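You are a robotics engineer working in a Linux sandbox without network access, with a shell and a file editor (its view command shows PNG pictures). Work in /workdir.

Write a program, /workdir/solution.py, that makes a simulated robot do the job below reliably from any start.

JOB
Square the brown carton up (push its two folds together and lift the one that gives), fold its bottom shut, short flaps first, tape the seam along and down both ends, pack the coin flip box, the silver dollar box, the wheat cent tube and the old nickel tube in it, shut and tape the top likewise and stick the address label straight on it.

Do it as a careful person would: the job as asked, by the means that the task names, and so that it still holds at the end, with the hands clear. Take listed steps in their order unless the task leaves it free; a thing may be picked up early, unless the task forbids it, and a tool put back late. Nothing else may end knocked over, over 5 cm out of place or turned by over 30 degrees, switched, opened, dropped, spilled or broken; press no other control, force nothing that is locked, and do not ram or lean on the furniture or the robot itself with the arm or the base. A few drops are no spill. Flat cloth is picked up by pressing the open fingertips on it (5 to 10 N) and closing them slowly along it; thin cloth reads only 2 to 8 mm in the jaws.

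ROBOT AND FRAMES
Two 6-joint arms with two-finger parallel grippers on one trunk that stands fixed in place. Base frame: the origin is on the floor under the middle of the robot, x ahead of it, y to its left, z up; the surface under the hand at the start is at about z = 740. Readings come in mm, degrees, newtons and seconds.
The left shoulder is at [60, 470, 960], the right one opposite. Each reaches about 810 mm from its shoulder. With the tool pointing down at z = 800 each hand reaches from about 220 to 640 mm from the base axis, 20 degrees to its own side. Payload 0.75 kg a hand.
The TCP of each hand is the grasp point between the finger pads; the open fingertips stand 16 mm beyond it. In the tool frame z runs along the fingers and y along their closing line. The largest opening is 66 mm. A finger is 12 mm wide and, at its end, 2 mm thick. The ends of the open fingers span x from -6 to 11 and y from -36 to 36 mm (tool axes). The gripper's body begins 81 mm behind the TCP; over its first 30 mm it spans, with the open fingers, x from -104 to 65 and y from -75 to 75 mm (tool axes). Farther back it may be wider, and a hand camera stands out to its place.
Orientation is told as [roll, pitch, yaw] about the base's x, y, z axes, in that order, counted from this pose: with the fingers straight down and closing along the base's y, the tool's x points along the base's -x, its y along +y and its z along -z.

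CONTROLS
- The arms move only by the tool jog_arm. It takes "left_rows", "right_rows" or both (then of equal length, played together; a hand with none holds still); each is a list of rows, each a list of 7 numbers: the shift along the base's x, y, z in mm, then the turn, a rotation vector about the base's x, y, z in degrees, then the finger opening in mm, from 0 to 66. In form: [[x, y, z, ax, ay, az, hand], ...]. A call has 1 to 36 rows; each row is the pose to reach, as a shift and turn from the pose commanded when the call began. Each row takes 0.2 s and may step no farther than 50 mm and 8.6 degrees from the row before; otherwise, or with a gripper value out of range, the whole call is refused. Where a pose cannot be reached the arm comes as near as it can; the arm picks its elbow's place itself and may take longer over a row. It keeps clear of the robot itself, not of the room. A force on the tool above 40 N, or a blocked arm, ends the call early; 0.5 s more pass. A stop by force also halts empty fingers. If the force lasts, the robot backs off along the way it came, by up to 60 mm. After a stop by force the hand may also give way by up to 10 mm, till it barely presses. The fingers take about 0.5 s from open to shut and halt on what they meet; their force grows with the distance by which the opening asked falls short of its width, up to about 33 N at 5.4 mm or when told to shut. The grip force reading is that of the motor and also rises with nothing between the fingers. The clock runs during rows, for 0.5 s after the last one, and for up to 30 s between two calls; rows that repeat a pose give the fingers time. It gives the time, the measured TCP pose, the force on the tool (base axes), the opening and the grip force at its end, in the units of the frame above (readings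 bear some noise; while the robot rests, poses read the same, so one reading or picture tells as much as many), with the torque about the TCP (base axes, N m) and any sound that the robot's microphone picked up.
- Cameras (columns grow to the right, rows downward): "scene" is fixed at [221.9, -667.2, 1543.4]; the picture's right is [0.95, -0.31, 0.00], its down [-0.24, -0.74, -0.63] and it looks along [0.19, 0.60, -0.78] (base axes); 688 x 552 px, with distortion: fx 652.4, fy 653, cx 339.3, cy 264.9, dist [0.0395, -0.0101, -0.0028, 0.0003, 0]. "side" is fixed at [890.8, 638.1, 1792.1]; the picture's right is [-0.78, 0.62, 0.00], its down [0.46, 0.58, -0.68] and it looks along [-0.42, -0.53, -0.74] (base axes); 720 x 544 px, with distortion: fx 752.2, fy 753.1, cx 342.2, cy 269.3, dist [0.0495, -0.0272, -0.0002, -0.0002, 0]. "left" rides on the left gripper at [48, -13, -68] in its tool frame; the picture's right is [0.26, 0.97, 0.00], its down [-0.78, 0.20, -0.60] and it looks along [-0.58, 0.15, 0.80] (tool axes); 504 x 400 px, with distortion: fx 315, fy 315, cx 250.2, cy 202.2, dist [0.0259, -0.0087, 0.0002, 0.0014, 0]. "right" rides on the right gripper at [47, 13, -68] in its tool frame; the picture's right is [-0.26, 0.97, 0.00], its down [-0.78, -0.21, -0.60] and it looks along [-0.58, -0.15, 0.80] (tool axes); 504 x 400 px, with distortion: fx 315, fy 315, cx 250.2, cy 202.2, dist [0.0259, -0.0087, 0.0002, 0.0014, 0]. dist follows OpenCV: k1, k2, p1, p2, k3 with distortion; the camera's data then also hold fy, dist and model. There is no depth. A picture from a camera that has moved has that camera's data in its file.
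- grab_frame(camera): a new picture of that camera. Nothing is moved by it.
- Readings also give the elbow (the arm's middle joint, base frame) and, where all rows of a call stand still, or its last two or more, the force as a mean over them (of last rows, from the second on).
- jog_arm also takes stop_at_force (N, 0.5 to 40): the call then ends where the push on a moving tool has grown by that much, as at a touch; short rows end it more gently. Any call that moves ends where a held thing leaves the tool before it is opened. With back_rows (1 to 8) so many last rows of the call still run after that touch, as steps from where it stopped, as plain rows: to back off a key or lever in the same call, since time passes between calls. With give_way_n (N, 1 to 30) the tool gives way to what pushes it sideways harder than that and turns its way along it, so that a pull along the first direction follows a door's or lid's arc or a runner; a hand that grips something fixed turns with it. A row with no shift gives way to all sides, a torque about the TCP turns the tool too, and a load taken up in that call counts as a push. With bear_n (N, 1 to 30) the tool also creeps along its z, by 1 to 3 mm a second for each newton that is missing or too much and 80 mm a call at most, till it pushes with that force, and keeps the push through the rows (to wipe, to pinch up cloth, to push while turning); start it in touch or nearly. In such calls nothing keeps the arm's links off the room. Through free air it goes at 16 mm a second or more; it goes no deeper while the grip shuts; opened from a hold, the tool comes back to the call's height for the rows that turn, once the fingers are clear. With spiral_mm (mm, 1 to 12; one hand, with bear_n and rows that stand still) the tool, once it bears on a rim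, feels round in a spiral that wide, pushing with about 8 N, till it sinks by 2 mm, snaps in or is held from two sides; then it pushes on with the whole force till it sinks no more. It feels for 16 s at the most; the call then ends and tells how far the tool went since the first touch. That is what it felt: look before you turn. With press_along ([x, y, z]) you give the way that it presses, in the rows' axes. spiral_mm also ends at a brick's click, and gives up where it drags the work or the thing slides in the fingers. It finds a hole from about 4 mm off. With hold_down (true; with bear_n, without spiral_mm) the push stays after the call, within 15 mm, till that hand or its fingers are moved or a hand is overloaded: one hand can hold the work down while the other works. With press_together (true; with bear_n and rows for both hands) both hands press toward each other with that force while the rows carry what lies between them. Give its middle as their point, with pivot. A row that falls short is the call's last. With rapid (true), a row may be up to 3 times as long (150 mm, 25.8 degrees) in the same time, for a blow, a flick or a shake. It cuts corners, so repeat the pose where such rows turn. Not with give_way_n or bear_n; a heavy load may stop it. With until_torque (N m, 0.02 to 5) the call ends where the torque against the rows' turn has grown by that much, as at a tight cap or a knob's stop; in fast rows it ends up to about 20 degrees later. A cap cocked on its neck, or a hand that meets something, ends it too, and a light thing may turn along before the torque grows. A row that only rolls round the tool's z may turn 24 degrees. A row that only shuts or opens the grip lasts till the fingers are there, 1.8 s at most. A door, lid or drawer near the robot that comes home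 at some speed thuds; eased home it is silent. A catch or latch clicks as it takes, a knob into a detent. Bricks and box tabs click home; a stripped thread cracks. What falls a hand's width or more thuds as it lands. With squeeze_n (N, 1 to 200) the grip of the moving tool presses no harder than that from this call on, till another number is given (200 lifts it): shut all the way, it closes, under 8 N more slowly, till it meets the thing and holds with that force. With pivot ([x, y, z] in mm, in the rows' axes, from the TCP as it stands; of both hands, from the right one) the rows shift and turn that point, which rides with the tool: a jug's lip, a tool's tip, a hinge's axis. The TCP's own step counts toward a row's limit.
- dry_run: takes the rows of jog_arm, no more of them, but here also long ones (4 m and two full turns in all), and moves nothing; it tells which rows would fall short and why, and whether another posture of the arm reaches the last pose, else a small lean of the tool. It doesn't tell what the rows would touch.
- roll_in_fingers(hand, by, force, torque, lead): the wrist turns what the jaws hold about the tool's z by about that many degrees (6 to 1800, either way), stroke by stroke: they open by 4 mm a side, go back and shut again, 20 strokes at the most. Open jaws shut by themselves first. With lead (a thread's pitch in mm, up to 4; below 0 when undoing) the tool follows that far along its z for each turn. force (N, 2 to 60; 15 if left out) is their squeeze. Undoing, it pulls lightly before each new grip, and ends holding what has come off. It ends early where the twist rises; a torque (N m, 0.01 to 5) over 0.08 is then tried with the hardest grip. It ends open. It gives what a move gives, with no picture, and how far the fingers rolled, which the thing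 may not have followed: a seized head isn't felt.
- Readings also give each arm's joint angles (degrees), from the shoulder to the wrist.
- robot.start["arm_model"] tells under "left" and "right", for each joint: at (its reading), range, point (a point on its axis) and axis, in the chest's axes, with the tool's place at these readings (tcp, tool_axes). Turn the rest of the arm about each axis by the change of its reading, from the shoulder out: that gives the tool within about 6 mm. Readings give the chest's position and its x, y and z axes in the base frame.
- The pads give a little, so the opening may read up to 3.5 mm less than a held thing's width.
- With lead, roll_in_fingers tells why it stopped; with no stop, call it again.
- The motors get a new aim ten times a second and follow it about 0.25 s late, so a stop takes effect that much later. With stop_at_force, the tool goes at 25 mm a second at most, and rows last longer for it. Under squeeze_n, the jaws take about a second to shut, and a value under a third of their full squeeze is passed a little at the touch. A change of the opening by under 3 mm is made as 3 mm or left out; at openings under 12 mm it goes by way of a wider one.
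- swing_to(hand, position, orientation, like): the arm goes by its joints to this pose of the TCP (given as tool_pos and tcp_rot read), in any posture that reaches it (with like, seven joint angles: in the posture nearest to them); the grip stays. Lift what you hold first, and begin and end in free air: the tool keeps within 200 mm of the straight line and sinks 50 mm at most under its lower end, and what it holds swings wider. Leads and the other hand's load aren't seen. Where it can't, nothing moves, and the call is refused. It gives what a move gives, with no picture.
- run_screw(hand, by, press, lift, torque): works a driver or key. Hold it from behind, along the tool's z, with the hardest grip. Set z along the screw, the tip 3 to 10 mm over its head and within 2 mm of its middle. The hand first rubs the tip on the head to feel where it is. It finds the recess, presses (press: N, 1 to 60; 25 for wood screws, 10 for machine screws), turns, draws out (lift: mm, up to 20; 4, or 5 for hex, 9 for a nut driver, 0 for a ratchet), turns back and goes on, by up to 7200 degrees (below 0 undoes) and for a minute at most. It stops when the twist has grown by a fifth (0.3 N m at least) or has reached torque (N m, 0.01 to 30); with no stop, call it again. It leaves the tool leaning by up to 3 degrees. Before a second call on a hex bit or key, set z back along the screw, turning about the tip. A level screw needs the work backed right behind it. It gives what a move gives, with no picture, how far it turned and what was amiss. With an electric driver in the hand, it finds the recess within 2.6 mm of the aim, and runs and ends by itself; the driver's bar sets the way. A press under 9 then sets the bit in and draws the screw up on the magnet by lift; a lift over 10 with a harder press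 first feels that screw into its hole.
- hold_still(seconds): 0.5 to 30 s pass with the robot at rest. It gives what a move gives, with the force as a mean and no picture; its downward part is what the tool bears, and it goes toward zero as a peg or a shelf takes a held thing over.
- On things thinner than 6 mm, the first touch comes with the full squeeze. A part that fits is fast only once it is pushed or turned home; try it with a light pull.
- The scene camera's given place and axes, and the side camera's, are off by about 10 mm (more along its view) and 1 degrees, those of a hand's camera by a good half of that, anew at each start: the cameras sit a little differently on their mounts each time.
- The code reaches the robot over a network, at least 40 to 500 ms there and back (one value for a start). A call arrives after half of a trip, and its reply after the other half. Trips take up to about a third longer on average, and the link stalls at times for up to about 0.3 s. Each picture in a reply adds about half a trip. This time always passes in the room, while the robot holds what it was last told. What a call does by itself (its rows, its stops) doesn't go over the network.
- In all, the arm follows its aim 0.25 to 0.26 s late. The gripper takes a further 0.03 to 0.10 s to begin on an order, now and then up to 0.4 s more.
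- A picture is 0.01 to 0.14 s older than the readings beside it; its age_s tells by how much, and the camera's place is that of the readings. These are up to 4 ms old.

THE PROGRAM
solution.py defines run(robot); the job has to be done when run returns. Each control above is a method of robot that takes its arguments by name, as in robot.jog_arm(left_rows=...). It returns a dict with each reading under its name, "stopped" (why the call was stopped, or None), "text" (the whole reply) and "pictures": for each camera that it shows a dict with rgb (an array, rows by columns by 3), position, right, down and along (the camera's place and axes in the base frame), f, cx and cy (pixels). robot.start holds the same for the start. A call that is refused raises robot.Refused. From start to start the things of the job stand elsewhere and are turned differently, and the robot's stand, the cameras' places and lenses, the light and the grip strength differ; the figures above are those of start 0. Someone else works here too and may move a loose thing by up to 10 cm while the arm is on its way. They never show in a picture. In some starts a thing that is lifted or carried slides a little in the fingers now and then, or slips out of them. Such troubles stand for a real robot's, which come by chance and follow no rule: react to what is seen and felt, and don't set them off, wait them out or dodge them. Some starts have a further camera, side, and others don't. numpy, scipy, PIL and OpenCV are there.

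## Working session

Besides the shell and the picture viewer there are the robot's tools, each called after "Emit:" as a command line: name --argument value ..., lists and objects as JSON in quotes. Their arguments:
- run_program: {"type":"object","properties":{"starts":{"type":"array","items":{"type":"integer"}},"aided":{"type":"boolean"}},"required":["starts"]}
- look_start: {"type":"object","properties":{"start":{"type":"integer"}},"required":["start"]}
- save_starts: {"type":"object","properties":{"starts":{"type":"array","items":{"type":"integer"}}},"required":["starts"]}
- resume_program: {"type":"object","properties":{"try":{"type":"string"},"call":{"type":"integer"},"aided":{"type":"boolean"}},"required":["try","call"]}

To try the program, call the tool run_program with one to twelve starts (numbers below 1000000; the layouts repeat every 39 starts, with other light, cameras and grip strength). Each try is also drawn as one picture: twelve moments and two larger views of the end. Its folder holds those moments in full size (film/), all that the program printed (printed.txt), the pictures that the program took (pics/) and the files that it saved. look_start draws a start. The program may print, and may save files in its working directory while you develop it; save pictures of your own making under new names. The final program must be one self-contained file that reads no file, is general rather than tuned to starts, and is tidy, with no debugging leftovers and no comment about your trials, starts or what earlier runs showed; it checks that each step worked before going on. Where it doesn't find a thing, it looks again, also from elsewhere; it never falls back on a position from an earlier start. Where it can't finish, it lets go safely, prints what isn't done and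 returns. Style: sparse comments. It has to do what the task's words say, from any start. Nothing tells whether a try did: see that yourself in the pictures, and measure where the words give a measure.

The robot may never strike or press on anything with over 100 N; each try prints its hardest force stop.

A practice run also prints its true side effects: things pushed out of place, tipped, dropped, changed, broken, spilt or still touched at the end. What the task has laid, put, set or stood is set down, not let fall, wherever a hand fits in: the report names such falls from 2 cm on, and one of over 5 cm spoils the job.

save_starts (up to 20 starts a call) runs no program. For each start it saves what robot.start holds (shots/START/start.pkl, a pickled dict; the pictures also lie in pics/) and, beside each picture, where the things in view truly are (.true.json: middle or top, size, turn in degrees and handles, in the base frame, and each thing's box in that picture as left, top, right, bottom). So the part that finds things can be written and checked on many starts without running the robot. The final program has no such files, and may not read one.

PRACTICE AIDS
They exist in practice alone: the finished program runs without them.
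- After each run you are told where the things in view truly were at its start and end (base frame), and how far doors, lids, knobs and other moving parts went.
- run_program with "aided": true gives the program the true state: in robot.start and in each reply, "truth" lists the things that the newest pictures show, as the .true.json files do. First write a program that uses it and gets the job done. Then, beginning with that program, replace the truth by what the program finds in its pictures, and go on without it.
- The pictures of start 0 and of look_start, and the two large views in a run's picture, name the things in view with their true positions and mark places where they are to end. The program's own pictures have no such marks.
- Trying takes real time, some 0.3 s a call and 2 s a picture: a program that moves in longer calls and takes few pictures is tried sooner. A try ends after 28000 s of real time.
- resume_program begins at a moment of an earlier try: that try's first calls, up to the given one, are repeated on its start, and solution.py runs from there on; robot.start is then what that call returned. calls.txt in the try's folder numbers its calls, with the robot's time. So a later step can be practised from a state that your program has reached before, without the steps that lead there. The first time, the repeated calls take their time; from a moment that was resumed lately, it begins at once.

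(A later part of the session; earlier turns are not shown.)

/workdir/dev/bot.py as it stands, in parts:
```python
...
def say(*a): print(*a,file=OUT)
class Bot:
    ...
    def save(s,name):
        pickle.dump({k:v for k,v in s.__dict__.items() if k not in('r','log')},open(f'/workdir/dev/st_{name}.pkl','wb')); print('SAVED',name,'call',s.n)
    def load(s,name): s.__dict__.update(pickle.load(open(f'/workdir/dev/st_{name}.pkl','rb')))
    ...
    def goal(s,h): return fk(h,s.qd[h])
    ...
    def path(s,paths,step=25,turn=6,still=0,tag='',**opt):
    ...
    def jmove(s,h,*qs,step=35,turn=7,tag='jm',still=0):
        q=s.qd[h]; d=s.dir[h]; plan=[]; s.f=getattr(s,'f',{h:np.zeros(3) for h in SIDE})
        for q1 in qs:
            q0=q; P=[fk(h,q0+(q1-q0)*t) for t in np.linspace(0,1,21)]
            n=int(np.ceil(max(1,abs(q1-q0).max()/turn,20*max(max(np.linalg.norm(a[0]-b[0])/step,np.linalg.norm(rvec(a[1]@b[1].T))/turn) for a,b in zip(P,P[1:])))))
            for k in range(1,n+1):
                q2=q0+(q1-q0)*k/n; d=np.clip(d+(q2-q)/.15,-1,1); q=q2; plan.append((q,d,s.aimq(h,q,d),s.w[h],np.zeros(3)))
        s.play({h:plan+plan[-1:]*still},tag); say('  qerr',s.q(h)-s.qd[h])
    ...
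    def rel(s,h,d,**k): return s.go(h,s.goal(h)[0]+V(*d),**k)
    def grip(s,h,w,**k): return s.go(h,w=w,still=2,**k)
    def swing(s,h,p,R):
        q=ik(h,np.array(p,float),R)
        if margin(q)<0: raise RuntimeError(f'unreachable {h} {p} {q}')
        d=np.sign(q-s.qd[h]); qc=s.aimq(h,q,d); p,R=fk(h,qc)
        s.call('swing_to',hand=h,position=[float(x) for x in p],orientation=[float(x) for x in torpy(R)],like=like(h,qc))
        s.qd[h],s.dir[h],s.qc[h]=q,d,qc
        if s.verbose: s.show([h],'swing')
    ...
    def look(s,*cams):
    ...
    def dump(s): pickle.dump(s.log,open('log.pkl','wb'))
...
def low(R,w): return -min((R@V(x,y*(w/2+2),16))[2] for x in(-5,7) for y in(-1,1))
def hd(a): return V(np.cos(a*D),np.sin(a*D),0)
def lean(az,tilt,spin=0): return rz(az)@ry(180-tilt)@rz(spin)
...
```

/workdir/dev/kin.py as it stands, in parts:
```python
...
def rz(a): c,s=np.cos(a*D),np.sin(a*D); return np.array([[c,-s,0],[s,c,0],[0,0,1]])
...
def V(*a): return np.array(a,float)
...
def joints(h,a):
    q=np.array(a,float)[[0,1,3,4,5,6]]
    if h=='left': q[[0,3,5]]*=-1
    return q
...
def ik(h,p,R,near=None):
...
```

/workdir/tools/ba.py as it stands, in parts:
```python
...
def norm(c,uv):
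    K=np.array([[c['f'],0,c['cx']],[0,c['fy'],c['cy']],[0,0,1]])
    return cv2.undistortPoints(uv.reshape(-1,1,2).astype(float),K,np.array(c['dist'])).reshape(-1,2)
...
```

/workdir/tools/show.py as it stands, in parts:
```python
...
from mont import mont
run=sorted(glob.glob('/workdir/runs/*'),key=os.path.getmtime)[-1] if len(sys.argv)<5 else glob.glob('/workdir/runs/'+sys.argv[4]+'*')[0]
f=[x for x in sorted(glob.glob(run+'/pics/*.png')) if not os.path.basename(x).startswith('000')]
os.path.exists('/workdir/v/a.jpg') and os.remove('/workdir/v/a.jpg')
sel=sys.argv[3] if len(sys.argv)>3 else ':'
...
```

```bash
cd /workdir; cat > dev/gun.py <<'E'
from bot import *
GT=lean(0,23); GP=V(56,0,0); ROLLER=V(233,-31.5,0)
def gunpose(roller,az,al):
    n=-hd(az); s=hd(az+90); u=s*np.cos(al*D)+Z*np.sin(al*D); G=np.stack([u,np.cross(n,u),n],1)
    return roller+G@(GP-ROLLER),G@GT,0
def pick(b,H,yaw):
    R=rz(yaw)@GT; p=H+rz(yaw)@GP
    b.swing('right',p+180*Z,R)
    b.path({'right':[(p+50*Z,R,50),(p,R)]},still=2); b.grip('right',0)
    b.path({'right':[(p+3*Z,R,0,3*Z),(p+260*Z,R,0,3*Z)]},step=20)
E
cat > solution.py <<'E'
import sys; sys.path.insert(0,'/workdir/dev')
from gun import *
def run(robot):
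    b=Bot(robot,0)
    pick(b,V(379,-621,769),16); b.look('side')
    az=80; s=hd(az+90); P0=V(520,-270,752+14)
    P=gunpose(P0+40*Z,az,-75); q=ik('right',*P[:2]); say(q)
    b.jmove('right',q,still=2)
    RL=lean(-70,35)
    b.swing('left',V(440,-120,880),RL); b.path({'left':[(V(450,-150,775),RL,60),(V(450,-150,749+low(RL,60)),RL,60)]},still=1)
    b.path({'left':[(*b.goal('left'),60,-Z*15)]},still=2); b.look('side','left')
    b.save('g')
    b.path({'right':[(*gunpose(P0+8*Z,az,-75),3*Z),(*gunpose(P0,az,-75),3*Z),(*gunpose(P0,az,-75),-3*Z)]},still=2); b.look('side','left')
    for d,al in((20,-85),(50,-100),(90,-100),(130,-100),(130,-70),(130,-55),(130,-45),(140,-35)):
        b.path({'right':[(*gunpose(P0+d*s+Z*max(0,al+50)*1.2,az,al),-3*Z)]},step=10,still=2,tag=f'{d} {al}'); b.look('side','left')
    b.rel('right',(0,0,60)); b.look('side','left','scene')
    b.dump()
E
```

```text
(no output)
```

Emit:
run_program --starts '[0]' --aided true

```text
start 0: the program crashed; ended at 17 s after 7 calls; force stops 0; side effects: tape gun is still touched; picture: runs/021_start0/film.png
truly, at the start (base frame, mm): brown carton middle [442.0, -169.0, 742.0], turned -94.0 degrees; coin flip box middle [390.0, 138.0, 768.0], turned -101.0 degrees; brown carton inside top [400.0, -166.0, 818.0], turned -94.0 degrees; silver dollar box middle [300.0, 156.0, 761.0], turned -101.0 degrees; wheat cent tube middle [376.0, 288.0, 762.0], turned -101.0 degrees; old nickel tube middle [364.0, 229.0, 762.0], turned -101.0 degrees; address label middle [564.0, 96.0, 815.0], turned -111.0 degrees; goods board middle [360.0, 207.0, 744.0], turned -101.0 degrees; brown carton left bottom flap middle [362.0, -129.0, 748.0], turned to 0.0 degrees (shut 90.0, open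 0.0); brown carton front bottom flap middle [356.0, -164.0, 742.0], turned to 0.0 degrees (shut 90.0, open 0.0); brown carton left wall middle [444.0, -134.0, 748.0], turned to 2.0 degrees (shut 90.0, open 0.0); brown carton back bottom flap middle [347.0, -313.0, 751.0], turned to 0.0 degrees (shut 90.0, open 0.0); brown carton back wall middle [433.0, -319.0, 751.0], turned to 178.0 degrees (shut 90.0, open 0.0); label feeder middle [588.0, 87.0, 777.0], turned -111.0 degrees; brown carton left top flap middle [526.0, -139.0, 748.0], turned to 0.0 degrees (shut 90.0, open 0.0); brown carton right bottom flap middle [348.0, -349.0, 744.0], turned to -0.0 degrees (shut 90.0, open 0.0)
truly, at the end (base frame, mm): brown carton middle [442.0, -169.0, 742.0], turned -94.0 degrees; coin flip box middle [390.0, 138.0, 768.0], turned -101.0 degrees; brown carton inside top [400.0, -166.0, 818.0], turned -94.0 degrees; silver dollar box middle [300.0, 156.0, 761.0], turned -101.0 degrees; wheat cent tube middle [376.0, 288.0, 762.0], turned -101.0 degrees; old nickel tube middle [364.0, 229.0, 762.0], turned -101.0 degrees; address label middle [564.0, 96.0, 815.0], turned -111.0 degrees; red tape gun middle [603.0, -281.0, 930.0], turned 171.0 degrees; brown carton left wall middle [444.0, -134.0, 748.0], turned to 2.0 degrees (shut 90.0, open 0.0); brown carton left bottom flap middle [362.0, -129.0, 748.0], turned to 0.0 degrees (shut 90.0, open 0.0); brown carton left top flap middle [526.0, -139.0, 748.0], turned to 0.0 degrees (shut 90.0, open 0.0); brown carton front bottom flap middle [356.0, -164.0, 742.0], turned to 0.0 degrees (shut 90.0, open 0.0); brown carton front top flap middle [528.0, -174.0, 742.0], turned to 0.0 degrees (shut 90.0, open 0.0); carton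 leaflet middle [716.0, -247.0, 873.0], turned -92.0 degrees; brown carton back top flap middle [519.0, -324.0, 751.0], turned to 0.0 degrees (shut 90.0, open 0.0); brown carton back wall middle [433.0, -319.0, 751.0], turned to 178.0 degrees (shut 90.0, open 0.0)
truly, parts that move: brown carton left bottom flap turns from 90 (shut) to 0 (open) degrees: 0 at the start, 0 to 0 on the way, 0 at the end; brown carton front bottom flap turns from 90 (shut) to 0 (open) degrees: 0 at the start, 0 to 0 on the way, 0 at the end; brown carton left wall turns from 90 (shut) to 0 (open) degrees: 2 at the start, 2 to 2 on the way, 2 at the end; brown carton back bottom flap turns from 90 (shut) to 0 (open) degrees: 0 at the start, 0 to 0 on the way, 0 at the end; brown carton back wall turns from 90 (shut) to 0 (open) degrees: 178 at the start, 178 to 178 on the way, 178 at the end; brown carton left top flap turns from 90 (shut) to 0 (open) degrees: 0 at the start, 0 to 0 on the way, 0 at the end; brown carton right bottom flap turns from 90 (shut) to 0 (open) degrees: -0 at the start, -0 to -0 on the way, -0 at the end; brown carton right wall turns from 90 (shut) to 0 (open) degrees: 2 at the start, 2 to 2 on the way, 2 at the end
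Traceback (most recent call last):
  File "solution.py", line 10, in run
    b.swing('left',V(440,-120,880),RL); b.path({'left':[(V(450,-150,775),RL,60),(V(450,-150,749+low(RL,60)),RL,60)]},still=1)
                                        ~~~~~~^^^^^^^^^^^^^^^^^^^^^^^^^^^^^^^^^^^^^^^^^^^^^^^^^^^^^^^^^^^^^^^^^^^^^^^^^^^^^^^
  File "/workdir/dev/bot.py", line 53, in path
    if margin(q2)<0: raise RuntimeError(f'unreachable {h} {p} {torpy(R)} {q2}')
                     ^^^^^^^^^^^^^^^^^^^^^^^^^^^^^^^^^^^^^^^^^^^^^^^^^^^^^^^^^^
RuntimeError: unreachable left [ 444. -132.  838.] [  0. -35. -70.] [-55.1  70.2  20.4 -10.3  55.7  18.1]
```

```bash
cd /workdir; cat > tools/crop.py <<'E'
import sys,glob,os,cv2,numpy as np
# crop.py cam x0 y0 x1 y1 scale cols [slice] [run]
cam=sys.argv[1]; x0,y0,x1,y1=map(int,sys.argv[2:6]); sc=float(sys.argv[6]); cols=int(sys.argv[7])
run=sorted(glob.glob('/workdir/runs/*'),key=os.path.getmtime)[-1] if len(sys.argv)<10 else glob.glob('/workdir/runs/'+sys.argv[9]+'*')[0]
os.path.exists('/workdir/v/a.jpg') and os.remove('/workdir/v/a.jpg')
f=[x for x in sorted(glob.glob(run+f'/pics/*_{cam}.png'),key=lambda x:int(os.path.basename(x).split('_')[0])) if not os.path.basename(x).startswith('000')]
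sel=sys.argv[8] if len(sys.argv)>8 else ':'
f=eval('f['+sel+']') if ':' in sel else [f[int(i)] for i in sel.split(',') if -len(f)<=int(i)<len(f)]
ims=[]
for x in f:
    im=cv2.resize(cv2.imread(x)[y0:y1,x0:x1],None,fx=sc,fy=sc,interpolation=cv2.INTER_CUBIC if sc>1 else cv2.INTER_AREA); cv2.putText(im,os.path.basename(x)[:-4],(2,12),0,.45,(0,255,255),1); ims.append(im)
while len(ims)%cols: ims.append(ims[0]*0)
cv2.imwrite('/workdir/v/a.jpg',np.vstack([np.hstack(ims[i:i+cols]) for i in range(0,len(ims),cols)]))
E
sed 's/brown carton.*red tape/red tape/' runs/021*/out.txt | cut -c1-250; python3 tools/crop.py side 60 30 400 340 1.1 4 1:
```

```text
#1 t2.3 swing r p[ 433.2 -605.6  948.4] e[ 0.3 -0.1 -0.6] re[ 0.   0.2 -0.1] F[ 4.2 -2.7 -0.1] w66.0 g0.1 
#2 t4.9  r p[ 432.4 -605.3  769.5] e[-0.5  0.3  0.5] re[0.2 0.2 0.1] F[ 0.1 -0.2  1.8] w50.0 g0.0 
#3 t6.4  r p[ 432.7 -606.   769.5] e[-0.1 -0.5  0.5] re[-0.   0.1 -0.1] F[ 0.6 -1.1  2.6] w21.8 g32.6 
#4 t9.8  r p[ 432.9 -604.7 1024.6] e[ 0.1  0.8 -4.4] re[0.2 0.5 0.4] F[ 1.9 -0.6 -7.3] w21.8 g32.9 
#5 LOOK red tape gun[464, -577, 1023] y17 t1 intool [ 52.3  -0.4 -21.1] [-34.1  17.8  16. ]
[ 0.2 40.8 69.4 70.2 79.  88.7]
#6 t15.6 jm r p[ 593.2 -283.3  963.5] e[-1.9 -0.1 -5.4] re[-0.7  0.6  0.3] F[-7.8  0.  -3.5] w21.8 g32.7 
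  qerr [ 0.1  0.2  0.3 -0.8 -0.1  0.1]
#7 t17.4 swing l p[ 439.  -120.4  879.9] e[-1.  -0.4 -0.1] re[-0.1 -0.3 -0.1] F[-5.5  8.2  1.1] w66.0 g0.2 Traceback (most recent call last):
  File "/workdir/tools/crop.py", line 13, in <module>
    cv2.imwrite('/workdir/v/a.jpg',np.vstack([np.hstack(ims[i:i+cols]) for i in range(0,len(ims),cols)]))
                                   ~~~~~~~~~^^^^^^^^^^^^^^^^^^^^^^^^^^^^^^^^^^^^^^^^^^^^^^^^^^^^^^^^^^^^
    return _nx.concatenate(arrs, 0, dtype=dtype, casting=casting)
           ~~~~~~~~~~~~~~~^^^^^^^^^^^^^^^^^^^^^^^^^^^^^^^^^^^^^^^
ValueError: need at least one array to concatenate
```

View /workdir/v/a.jpg

```text
The path /workdir/v/a.jpg does not exist. Please provide a valid path.
```

```bash
cd /workdir; cat > tools/dry.py <<'E'
import sys,pickle,json,os,runpy; sys.path.insert(0,'/workdir/dev'); os.chdir('/tmp')
import bot
from bot import *
st=pickle.load(open('/workdir/shots/0/start.pkl','rb'))
class R: start=st
Bot.call=lambda s,name,**k:(setattr(s,'n',s.n+1),dict(st,stopped=None,text=''))[1]
Bot.qread=lambda s,h:(s.qd[h]-s.off[h]) if hasattr(s,'qd') else joints(h,st[h+'_joint angles'])
Bot.show=lambda *a,**k:0; Bot.save=lambda *a:0; Bot.dump=lambda s:print('dry ok',s.n,'calls')
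def pic(s,c):
    s.n+=1; s.seen=[]
    for t in json.load(open('/workdir/shots/0/pics/000_side.true.json'))['things']: s.truth.setdefault(t['name'],t)
Bot.pic=pic
runpy.run_path('/workdir/solution.py')['run'](R())
E
sed -i "s/RL=lean(-70,35)/RL=lean(-60,42)/; s/V(440,-120,880)/V(420,-90,880)/; s/V(450,-150,/V(420,-110,/g; s/P0=V(520,-270,752+14)/P0=V(520,-230,752+14)/" solution.py; python3 tools/dry.py
```

```text
dry ok 42 calls
```

Emit:
run_program --starts '[0]' --aided true

```text
start 0: the program ran to its end; ended at 46 s after 42 calls; force stops 0; side effects: swap carton left bottom is still touched; tape gun is still touched; picture: runs/022_start0/film.png
truly, at the start (base frame, mm): brown carton middle [442.0, -169.0, 742.0], turned -94.0 degrees; coin flip box middle [390.0, 138.0, 768.0], turned -101.0 degrees; brown carton inside top [400.0, -166.0, 818.0], turned -94.0 degrees; silver dollar box middle [300.0, 156.0, 761.0], turned -101.0 degrees; wheat cent tube middle [376.0, 288.0, 762.0], turned -101.0 degrees; old nickel tube middle [364.0, 229.0, 762.0], turned -101.0 degrees; address label middle [564.0, 96.0, 815.0], turned -111.0 degrees; goods board middle [360.0, 207.0, 744.0], turned -101.0 degrees; brown carton left bottom flap middle [362.0, -129.0, 748.0], turned to 0.0 degrees (shut 90.0, open 0.0); brown carton front bottom flap middle [356.0, -164.0, 742.0], turned to 0.0 degrees (shut 90.0, open 0.0); brown carton left wall middle [444.0, -134.0, 748.0], turned to 2.0 degrees (shut 90.0, open 0.0); brown carton back bottom flap middle [347.0, -313.0, 751.0], turned to 0.0 degrees (shut 90.0, open 0.0); brown carton back wall middle [433.0, -319.0, 751.0], turned to 178.0 degrees (shut 90.0, open 0.0); label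 feeder middle [588.0, 87.0, 777.0], turned -111.0 degrees; brown carton left top flap middle [526.0, -139.0, 748.0], turned to 0.0 degrees (shut 90.0, open 0.0); brown carton right bottom flap middle [348.0, -349.0, 744.0], turned to -0.0 degrees (shut 90.0, open 0.0)
truly, at the end (base frame, mm): brown carton middle [443.0, -171.0, 742.0], turned -94.0 degrees; coin flip box middle [390.0, 138.0, 768.0], turned -101.0 degrees; brown carton inside top [401.0, -168.0, 818.0], turned -94.0 degrees; silver dollar box middle [300.0, 156.0, 761.0], turned -101.0 degrees; wheat cent tube middle [376.0, 288.0, 762.0], turned -101.0 degrees; old nickel tube middle [364.0, 229.0, 762.0], turned -101.0 degrees; address label middle [564.0, 96.0, 815.0], turned -111.0 degrees; brown carton left wall middle [445.0, -136.0, 748.0], turned to 2.0 degrees (shut 90.0, open 0.0); red tape gun middle [525.0, -230.0, 881.0], turned 172.0 degrees; brown carton left bottom flap middle [363.0, -131.0, 748.0], turned to 0.2 degrees (shut 90.0, open 0.0); brown carton front bottom flap middle [357.0, -166.0, 742.0], turned to 0.1 degrees (shut 90.0, open 0.0); brown carton left top flap middle [528.0, -141.0, 748.0], turned to 0.2 degrees (shut 90.0, open 0.0); brown carton front top flap middle [529.0, -176.0, 742.0], turned to 0.0 degrees (shut 90.0, open 0.0); brown carton back top flap middle [520.0, -326.0, 751.0], turned to 0.5 degrees (shut 90.0, open 0.0); carton leaflet middle [716.0, -247.0, 873.0], turned -92.0 degrees; brown carton back wall middle [434.0, -321.0, 751.0], turned to 178.0 degrees (shut 90.0, open 0.0)
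truly, parts that move: brown carton left bottom flap turns from 90 (shut) to 0 (open) degrees: 0 at the start, 0 to 0.3 on the way, 0.2 at the end; brown carton front bottom flap turns from 90 (shut) to 0 (open) degrees: 0 at the start, 0 to 0.1 on the way, 0.1 at the end; brown carton left wall turns from 90 (shut) to 0 (open) degrees: 2 at the start, 2 to 2 on the way, 2 at the end; brown carton back bottom flap turns from 90 (shut) to 0 (open) degrees: 0 at the start, 0 to 0.4 on the way, 0.4 at the end; brown carton back wall turns from 90 (shut) to 0 (open) degrees: 178 at the start, 178 to 178 on the way, 178 at the end; brown carton left top flap turns from 90 (shut) to 0 (open) degrees: 0 at the start, 0 to 0.3 on the way, 0.2 at the end; brown carton right bottom flap turns from 90 (shut) to 0 (open) degrees: -0 at the start, -0 to -0 on the way, -0 at the end; brown carton right wall turns from 90 (shut) to 0 (open) degrees: 2 at the start, 2 to 2 on the way, 2 at the end
SAVED g call 11
```

```bash
cd /workdir; sed 's/brown carton.*red tape/red tape/' runs/022*/out.txt | tail -n +8 | cut -c1-250; python3 tools/crop.py side 60 30 400 340 1.1 4 1:
```

```text
  qerr [ 0.1  0.3  0.  -0.9  0.   0.7]
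#7 t17.8 swing l p[419.5 -89.9 881.2] e[-0.5  0.1  1.2] re[-0.3 -0.   0.3] F[-2.6  5.   1.7] w66.0 g0.1 
#8 t19.8  l p[ 421.4 -111.3  769.2] e[ 1.4 -1.3  3.6] re[-0.4 -0.2  0.1] F[-3.8  6.6  3.9] w59.8 g0.0 
#9 t21.8  l p[ 421.9 -111.   768. ] e[ 1.9 -1.   2.4] re[-0.8  0.7  1.1] F[-4.4  7.6 19.6] w59.8 g0.1 
#11 LOOK red tape gun[603, -240, 929] y171 t90 intool [ 59.8  -0.9 -20.9] [-25.9  17.1  16.8]
#12 t24.1  r p[ 592.4 -242.7  919.7] e[-2.7  0.5 -9.1] re[-0.3  1.8 -0.2] F[-2.4 -0.3 -0.4] w21.8 g33.1 
#14 LOOK red tape gun[601, -240, 886] y170 t90 intool [ 59.7  -0.1 -20.6] [-25.8  17.3  15.9]
#15 t26.7 20 -85 r p[ 545.4 -236.   931.7] e[-1.  -1.3 -7.9] re[-0.4  2.  -0.3] F[ 6.9  0.5 -3.7] w21.8 g33.2 
#17 LOOK red tape gun[559, -235, 899] y171 t90 intool [ 59.1  -0.6 -21.3] [-26.9  17.   15.6]
#18 t29.6 50 -100 r p[ 470.4 -223.2  940.5] e[-0.7 -1.9 -5.3] re[-0.5  0.8  0. ] F[ 5.8  0.8 -2.7] w21.8 g33.1 
#20 LOOK red tape gun[493, -224, 912] y-10 t90 intool [ 58.1   0.  -22.6] [-27.8  17.5  15.6]
#21 t31.9 90 -100 r p[ 431.1 -215.6  940.8] e[-0.5 -1.2 -5. ] re[-0.5  0.6 -0.1] F[ 5.2  0.7 -2.7] w21.8 g33.2 
#23 LOOK red tape gun[454, -217, 912] y-10 t90 intool [ 57.5   0.6 -23. ] [-28.5  17.7  15.2]
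#24 t34.1 130 -100 r p[ 391.7 -209.3  940.7] e[-0.6 -1.8 -5.1] re[-0.5  0.5 -0.2] F[ 5.2  0.8 -2.3] w21.8 g33.3 
#26 LOOK red tape gun[414, -211, 912] y-11 t90 intool [ 57.1  -0.1 -22.2] [-28.4  17.2  14.9]
#27 t37.4 130 -70 r p[ 476.8 -223.8  913. ] e[-3.9 -0.7 -8.6] re[-0.8  1.3  0.1] F[-4.8 -0.2 -1.9] w21.8 g33.0 
#29 LOOK red tape gun[482, -222, 878] y172 t89 intool [ 58.1  -0.6 -21.9] [-27.1  17.1  15. ]
#30 t39.8 130 -55 r p[ 513.3 -230.5  884.1] e[-4.1 -1.  -8.8] re[-0.8  0.9  0.4] F[-5.3 -0.4 -1.6] w21.8 g32.9 
#32 LOOK red tape gun[509, -226, 850] y172 t89 intool [ 59.3  -1.5 -21.2] [-26.4  15.9  15.9]
#33 t41.8 130 -45 r p[ 534.4 -234.   870.9] e[-2.7 -1.  -4. ] re[-0.5  1.3  0.2] F[-6.5 -1.   3.5] w21.8 g32.9 
#35 LOOK red tape gun[524, -228, 838] y171 t90 intool [ 59.3  -1.2 -20.7] [-26.6  15.9  16.2]
#36 t43.6 140 -35 r p[ 548.3 -237.9  866. ] e[ 5.6 -3.9  6.3] re[ 0.8 -1.3 -1. ] F[-0.8  0.   8.4] w21.8 g32.8 
#38 LOOK red tape gun[534, -231, 836] y170 t90 intool [ 60.4  -2.2 -18.9] [-26.3  15.3  15. ]
#39 t45.1  r p[ 541.7 -235.7  911.4] e[-1.  -1.7 -8.3] re[-0.5 -0.3  0.3] F[ 7.9  1.2 -7.6] w21.8 g33.0 
#42 LOOK red tape gun[525, -230, 881] y172 t89 intool [ 59.1  -2.3 -18.8] [-28.   14.7  15.2]
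```

View /workdir/v/a.jpg

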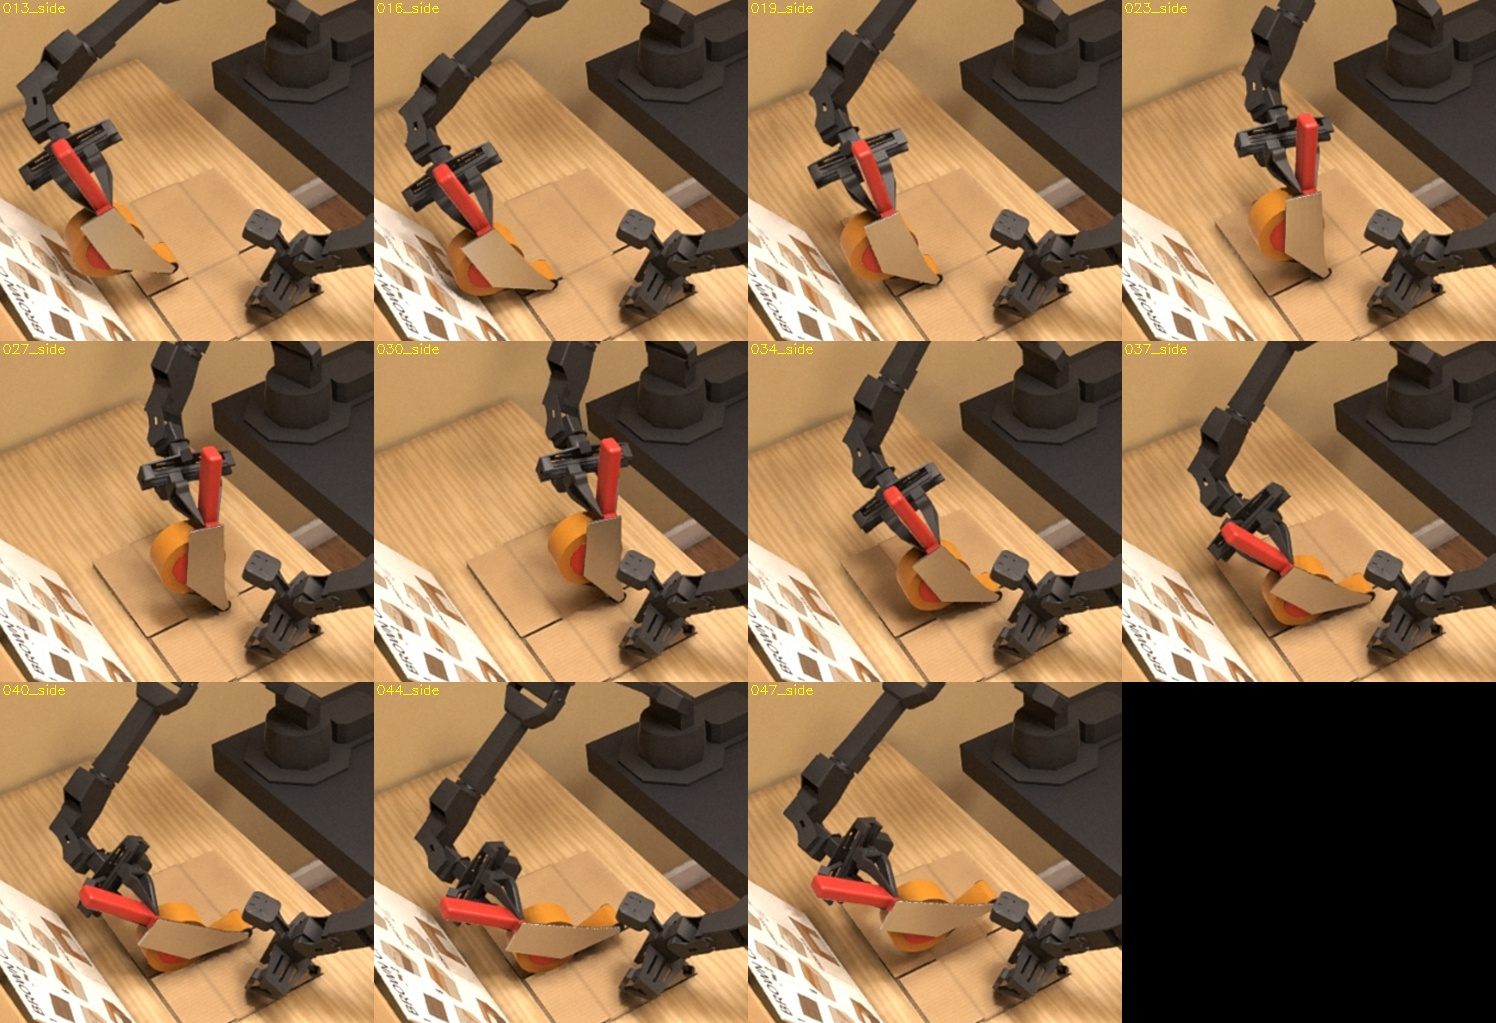

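```bash
cd /workdir; python3 tools/crop.py left 100 200 504 400 1.2 3 1,3,5,7,8,10
```

```text
(no output)
```

View /workdir/v/a.jpg

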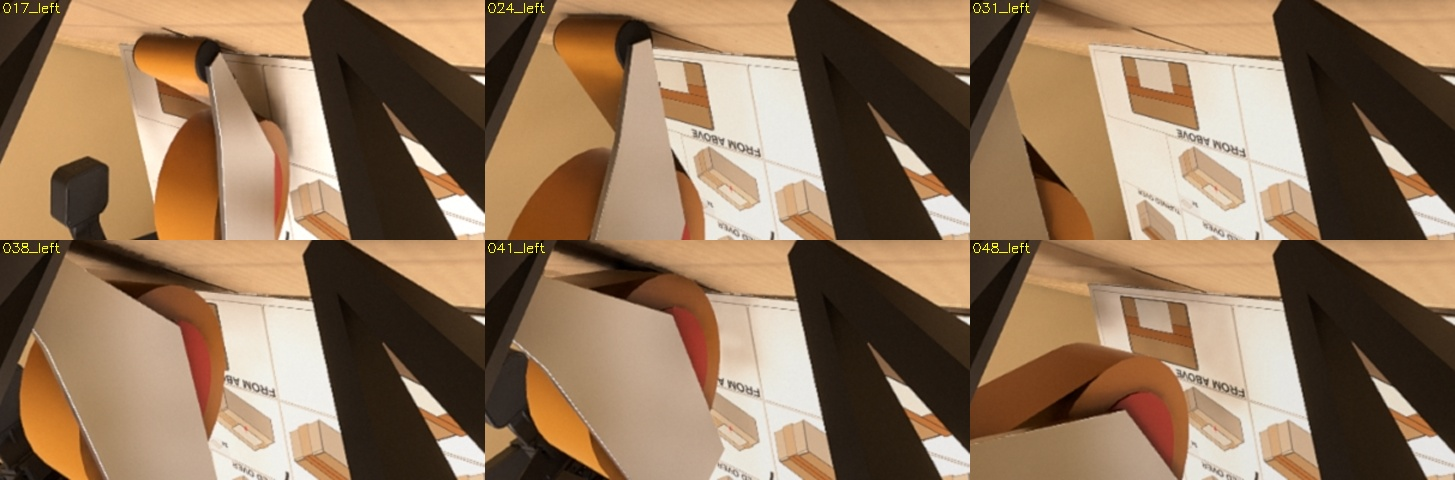

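```bash
cd /workdir; cat > solution.py <<'E'
import sys; sys.path.insert(0,'/workdir/dev')
from gun import *
def run(robot):
    b=Bot(robot,0); b.load('g'); b.last=robot.start
    az=80; s=hd(az+90); P0=V(520,-230,752+14)
    for z in(2,-4,-8,-12,-16):
        b.path({'right':[(*gunpose(P0+z*Z,az,-75),0*Z)]},still=2,tag=f'z{z}')
    b.look('side','left')
    for d,al in((10,-75),(30,-80),(60,-90),(100,-100)):
        b.path({'right':[(*gunpose(P0+d*s-14*Z,az,al),0*Z)]},step=5,still=2,tag=f'{d} {al}'); b.look('side','left')
    b.rel('right',(0,0,50)); b.look('side','left')
    b.dump()
E
```

```text
(no output)
```

Emit:
resume_program --try "022_start0" --call 11 --aided true

```text
start 0: the program ran to its end; ended at 43 s after 22 calls; force stops 0; side effects: swap carton left bottom is still touched; tape gun is still touched; picture: runs/023_start0/film.png
truly, at the start (base frame, mm): brown carton middle [442.0, -169.0, 742.0], turned -94.0 degrees; coin flip box middle [390.0, 138.0, 768.0], turned -101.0 degrees; brown carton inside top [400.0, -166.0, 818.0], turned -94.0 degrees; silver dollar box middle [300.0, 156.0, 761.0], turned -101.0 degrees; wheat cent tube middle [376.0, 288.0, 762.0], turned -101.0 degrees; old nickel tube middle [364.0, 229.0, 762.0], turned -101.0 degrees; address label middle [564.0, 96.0, 815.0], turned -111.0 degrees; goods board middle [360.0, 207.0, 744.0], turned -101.0 degrees; brown carton left bottom flap middle [362.0, -129.0, 748.0], turned to 0.0 degrees (shut 90.0, open 0.0); brown carton front bottom flap middle [356.0, -164.0, 742.0], turned to 0.0 degrees (shut 90.0, open 0.0); brown carton left wall middle [444.0, -134.0, 748.0], turned to 2.0 degrees (shut 90.0, open 0.0); brown carton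 back bottom flap middle [347.0, -313.0, 751.0], turned to 0.0 degrees (shut 90.0, open 0.0); brown carton back wall middle [433.0, -319.0, 751.0], turned to 178.0 degrees (shut 90.0, open 0.0); label feeder middle [588.0, 87.0, 777.0], turned -111.0 degrees; brown carton left top flap middle [526.0, -139.0, 748.0], turned to 0.0 degrees (shut 90.0, open 0.0); brown carton right bottom flap middle [348.0, -349.0, 744.0], turned to -0.0 degrees (shut 90.0, open 0.0)
truly, at the end (base frame, mm): brown carton middle [443.0, -171.0, 742.0], turned -94.0 degrees; coin flip box middle [390.0, 138.0, 768.0], turned -101.0 degrees; brown carton inside top [401.0, -168.0, 818.0], turned -94.0 degrees; silver dollar box middle [300.0, 156.0, 761.0], turned -101.0 degrees; wheat cent tube middle [376.0, 288.0, 762.0], turned -101.0 degrees; old nickel tube middle [364.0, 229.0, 762.0], turned -101.0 degrees; address label middle [564.0, 96.0, 815.0], turned -111.0 degrees; brown carton left wall middle [445.0, -136.0, 748.0], turned to 2.0 degrees (shut 90.0, open 0.0); red tape gun middle [444.0, -216.0, 946.0], turned -16.0 degrees; brown carton left bottom flap middle [363.0, -131.0, 748.0], turned to 0.2 degrees (shut 90.0, open 0.0); brown carton front bottom flap middle [357.0, -166.0, 742.0], turned to 0.1 degrees (shut 90.0, open 0.0); brown carton left top flap middle [527.0, -141.0, 748.0], turned to 0.0 degrees (shut 90.0, open 0.0); brown carton front top flap middle [529.0, -176.0, 742.0], turned to 0.0 degrees (shut 90.0, open 0.0); brown carton back wall middle [434.0, -321.0, 751.0], turned to 178.0 degrees (shut 90.0, open 0.0); brown carton back bottom flap middle [348.0, -315.0, 751.0], turned to 0.0 degrees (shut 90.0, open 0.0); brown carton back top flap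 middle [520.0, -326.0, 751.0], turned to 0.5 degrees (shut 90.0, open 0.0)
truly, parts that move: brown carton left bottom flap turns from 90 (shut) to 0 (open) degrees: 0 at the start, 0 to 0.3 on the way, 0.2 at the end; brown carton front bottom flap turns from 90 (shut) to 0 (open) degrees: 0 at the start, 0 to 0.1 on the way, 0.1 at the end; brown carton left wall turns from 90 (shut) to 0 (open) degrees: 2 at the start, 2 to 2 on the way, 2 at the end; brown carton back bottom flap turns from 90 (shut) to 0 (open) degrees: 0 at the start, 0 to 0 on the way, 0 at the end; brown carton back wall turns from 90 (shut) to 0 (open) degrees: 178 at the start, 178 to 178 on the way, 178 at the end; brown carton left top flap turns from 90 (shut) to 0 (open) degrees: 0 at the start, 0 to 0 on the way, 0 at the end; brown carton right bottom flap turns from 90 (shut) to 0 (open) degrees: -0 at the start, -0 to -0 on the way, -0 at the end; brown carton right wall turns from 90 (shut) to 0 (open) degrees: 2 at the start, 2 to 2 on the way, 2 at the end
```

```bash
cd /workdir; sed 's/brown carton.*red tape/red tape/' runs/023*/out.txt | cut -c1-250; python3 tools/crop.py left 100 180 504 400 1.2 3 -6:
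```

```text
#12 t23.5 z2 r p[ 593.2 -243.2  925.5] e[-1.9  0.1 -5.4] re[-0.6  0.3  0.1] F[ 0.8 -0.3 -2. ] w21.8 g33.2 
#13 t24.7 z-4 r p[ 593.8 -242.9  921.2] e[-1.3  0.3 -3.7] re[-0.3  0.7 -0.2] F[ 0.5 -0.  -1.1] w21.8 g32.9 
#14 t25.9 z-8 r p[ 594.4 -242.8  920.8] e[-0.7  0.4 -0. ] re[-0.1  0.8 -0.5] F[ 0.8 -0.2  1.2] w21.8 g33.1 
#15 t27.2 z-12 r p[ 595.9 -243.3  919.5] e[ 0.8 -0.1  2.7] re[ 0.5  1.4 -1. ] F[-0.2 -0.8  3.5] w21.8 g33.0 
#16 t28.4 z-16 r p[ 596.4 -243.8  918.4] e[ 1.4 -0.5  5.6] re[ 0.9  1.8 -1.3] F[-0.5 -0.1  5.5] w21.8 g33.4 
#18 LOOK red tape gun[604, -240, 884] y167 t91 intool [ 60.1  -0.3 -20.1] [-26.7  16.4  16.6]
#19 t30.3 10 -75 r p[ 586.5 -243.1  917.9] e[ 1.3 -1.6  3.1] re[ 0.6  2.  -1.2] F[ 8.4  0.5 -0.6] w21.8 g32.7 
#21 LOOK red tape gun[594, -240, 884] y169 t90 intool [ 60.8   0.1 -20.3] [-26.3  16.4  15.9]
#22 t33.3 30 -80 r p[ 553.4 -237.7  925.3] e[ 2.1 -2.2  4.5] re[ 0.8  1.8 -1.3] F[7.  0.2 0.6] w21.8 g33.2 
#24 LOOK red tape gun[564, -235, 892] y167 t91 intool [ 59.6   0.2 -21.1] [-26.4  16.6  16.1]
#25 t37.2 60 -90 r p[ 495.  -226.1  936. ] e[ 3.1 -1.1  7. ] re[ 0.7  0.9 -1.2] F[5.6 0.1 2.3] w21.8 g32.7 
#27 LOOK red tape gun[512, -225, 905] y149 t91 intool [ 59.2   0.5 -21.8] [-26.7  17.   15.8]
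#28 t41.6 100 -100 r p[ 426.2 -214.3  940.6] e[ 4.4 -1.7  8.9] re[ 1.  -1.2 -0.3] F[5.  0.4 3.4] w21.8 g32.7 
#30 LOOK red tape gun[450, -216, 913] y-6 t91 intool [ 58.3   1.3 -21.8] [-28.4  18.   14.3]
#31 t43.1  r p[ 421.2 -213.8  974.4] e[-0.6 -1.1 -7.4] re[-0.2  1.5 -0.2] F[ 2.2  0.6 -7.9] w21.8 g32.9 
#33 LOOK red tape gun[444, -216, 946] y-16 t89 intool [ 58.3   1.4 -21.6] [-28.2  18.4  14.2]
```

View /workdir/v/a.jpg

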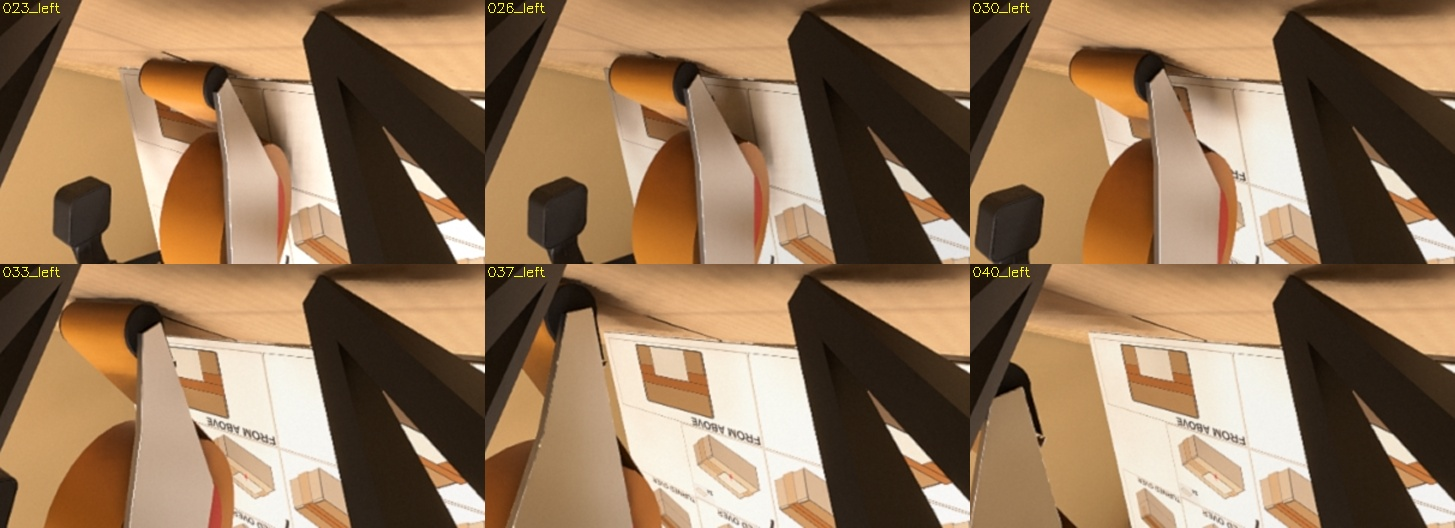

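```bash
cd /workdir; cat > tools/lay.py <<'E'
import json,glob,numpy as np,cv2
def things(s):
    T={}
    for f in glob.glob(f'/workdir/shots/{s}/pics/*.true.json'):
        for t in json.load(open(f))['things']: T[t['name']]=t
    return T
if __name__=='__main__':
    ims=[]
    for s in range(39):
        T=things(s); im=np.full((170,250,3),255,np.uint8); P=lambda p:(int(110-p[1]/6),int(165-(p[0]-0)/6))
        def rect(c,sx,sy,yaw,col):
            a=np.array([np.cos(np.radians(yaw)),np.sin(np.radians(yaw))]); b=np.array([-a[1],a[0]]); c=np.array(c[:2])
            cv2.polylines(im,[np.array([P(c+a*i*sx/2+b*j*sy/2) for i,j in((1,1),(1,-1),(-1,-1),(-1,1))])],True,col,1,cv2.LINE_AA)
        for y in(470,-470): cv2.circle(im,P((60,y)),100,(220,220,220)); cv2.circle(im,P((60,y)),3,(0,0,0))
        for n,col in(('goods board',(0,140,0)),('label feeder',(0,0,0)),('red tape gun',(0,0,255)),('carton leaflet',(255,0,0))):
            if n in T: t=T[n]; rect(t['centre'],*t['size'][:2],t['yaw'],col)
        t=T['brown carton']; a=np.array([np.cos(np.radians(t['yaw'])),np.sin(np.radians(t['yaw']))]); rect(np.array(t['centre'][:2])+75*a,370,246,t['yaw'],(0,100,180))
        cv2.putText(im,str(s),(2,14),0,.5,(0,0,0)); im[-1]=0; im[:,-1]=0; ims.append(im)
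    ims+=[ims[0]*0]*3
    cv2.imwrite('/workdir/v/a.jpg',np.vstack([np.hstack(ims[i:i+6]) for i in range(0,42,6)]))
    print([ (s,things(s)['carton leaflet']['size']) for s in range(39) if 'carton leaflet' in things(s)][:3])
E
python3 tools/lay.py
```

```text
Traceback (most recent call last):
  File "/workdir/tools/lay.py", line 17, in <module>
    t=T['brown carton']; a=np.array([np.cos(np.radians(t['yaw'])),np.sin(np.radians(t['yaw']))]); rect(np.array(t['centre'][:2])+75*a,370,246,t['yaw'],(0,100,180))
      ~^^^^^^^^^^^^^^^^
KeyError: 'brown carton'
```

View /workdir/v/a.jpg

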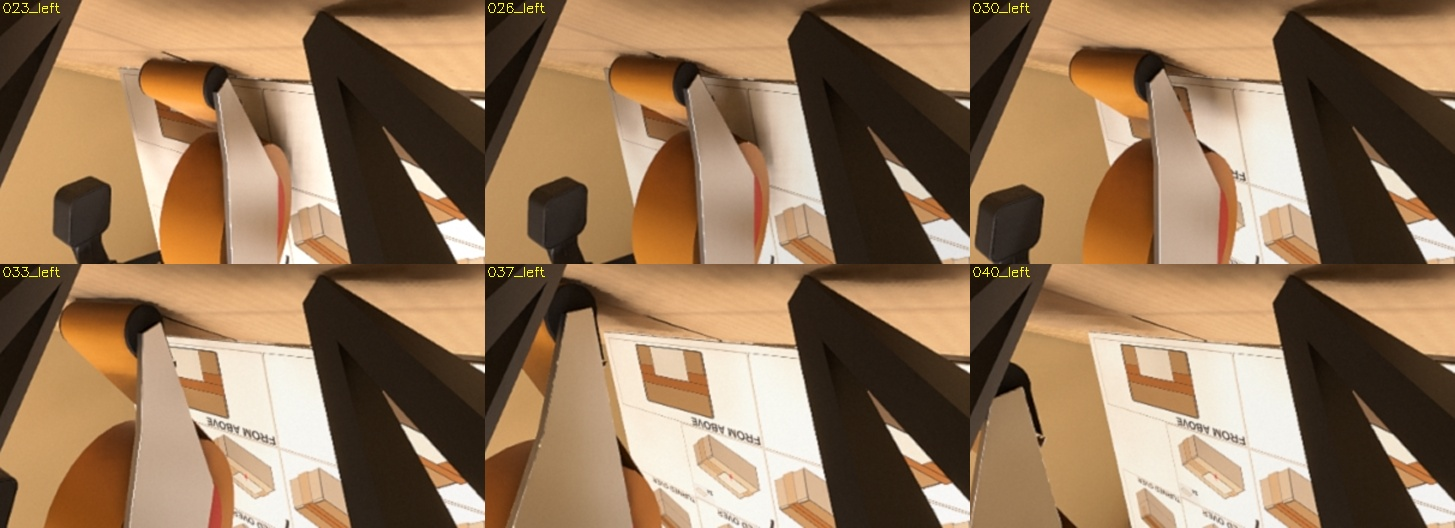

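```bash
cd /workdir; rm -f v/a.jpg; python3 - <<'E'
s=open('tools/lay.py').read()
s=s.replace("""    return T
""","""    if 'brown carton' not in T and 'brown carton back wall' in T:
        t=T['brown carton back wall']; c=np.array(t['centre']); p=np.array(t['pivot']); a=p-c; a[2]=0; a/=np.linalg.norm(a)
        T['brown carton']=dict(centre=list(c-150*a),yaw=float(np.degrees(np.arctan2(a[1],a[0]))))
    return T
""")
open('tools/lay.py','w').write(s)
E
python3 tools/lay.py
```

```text
[]
```

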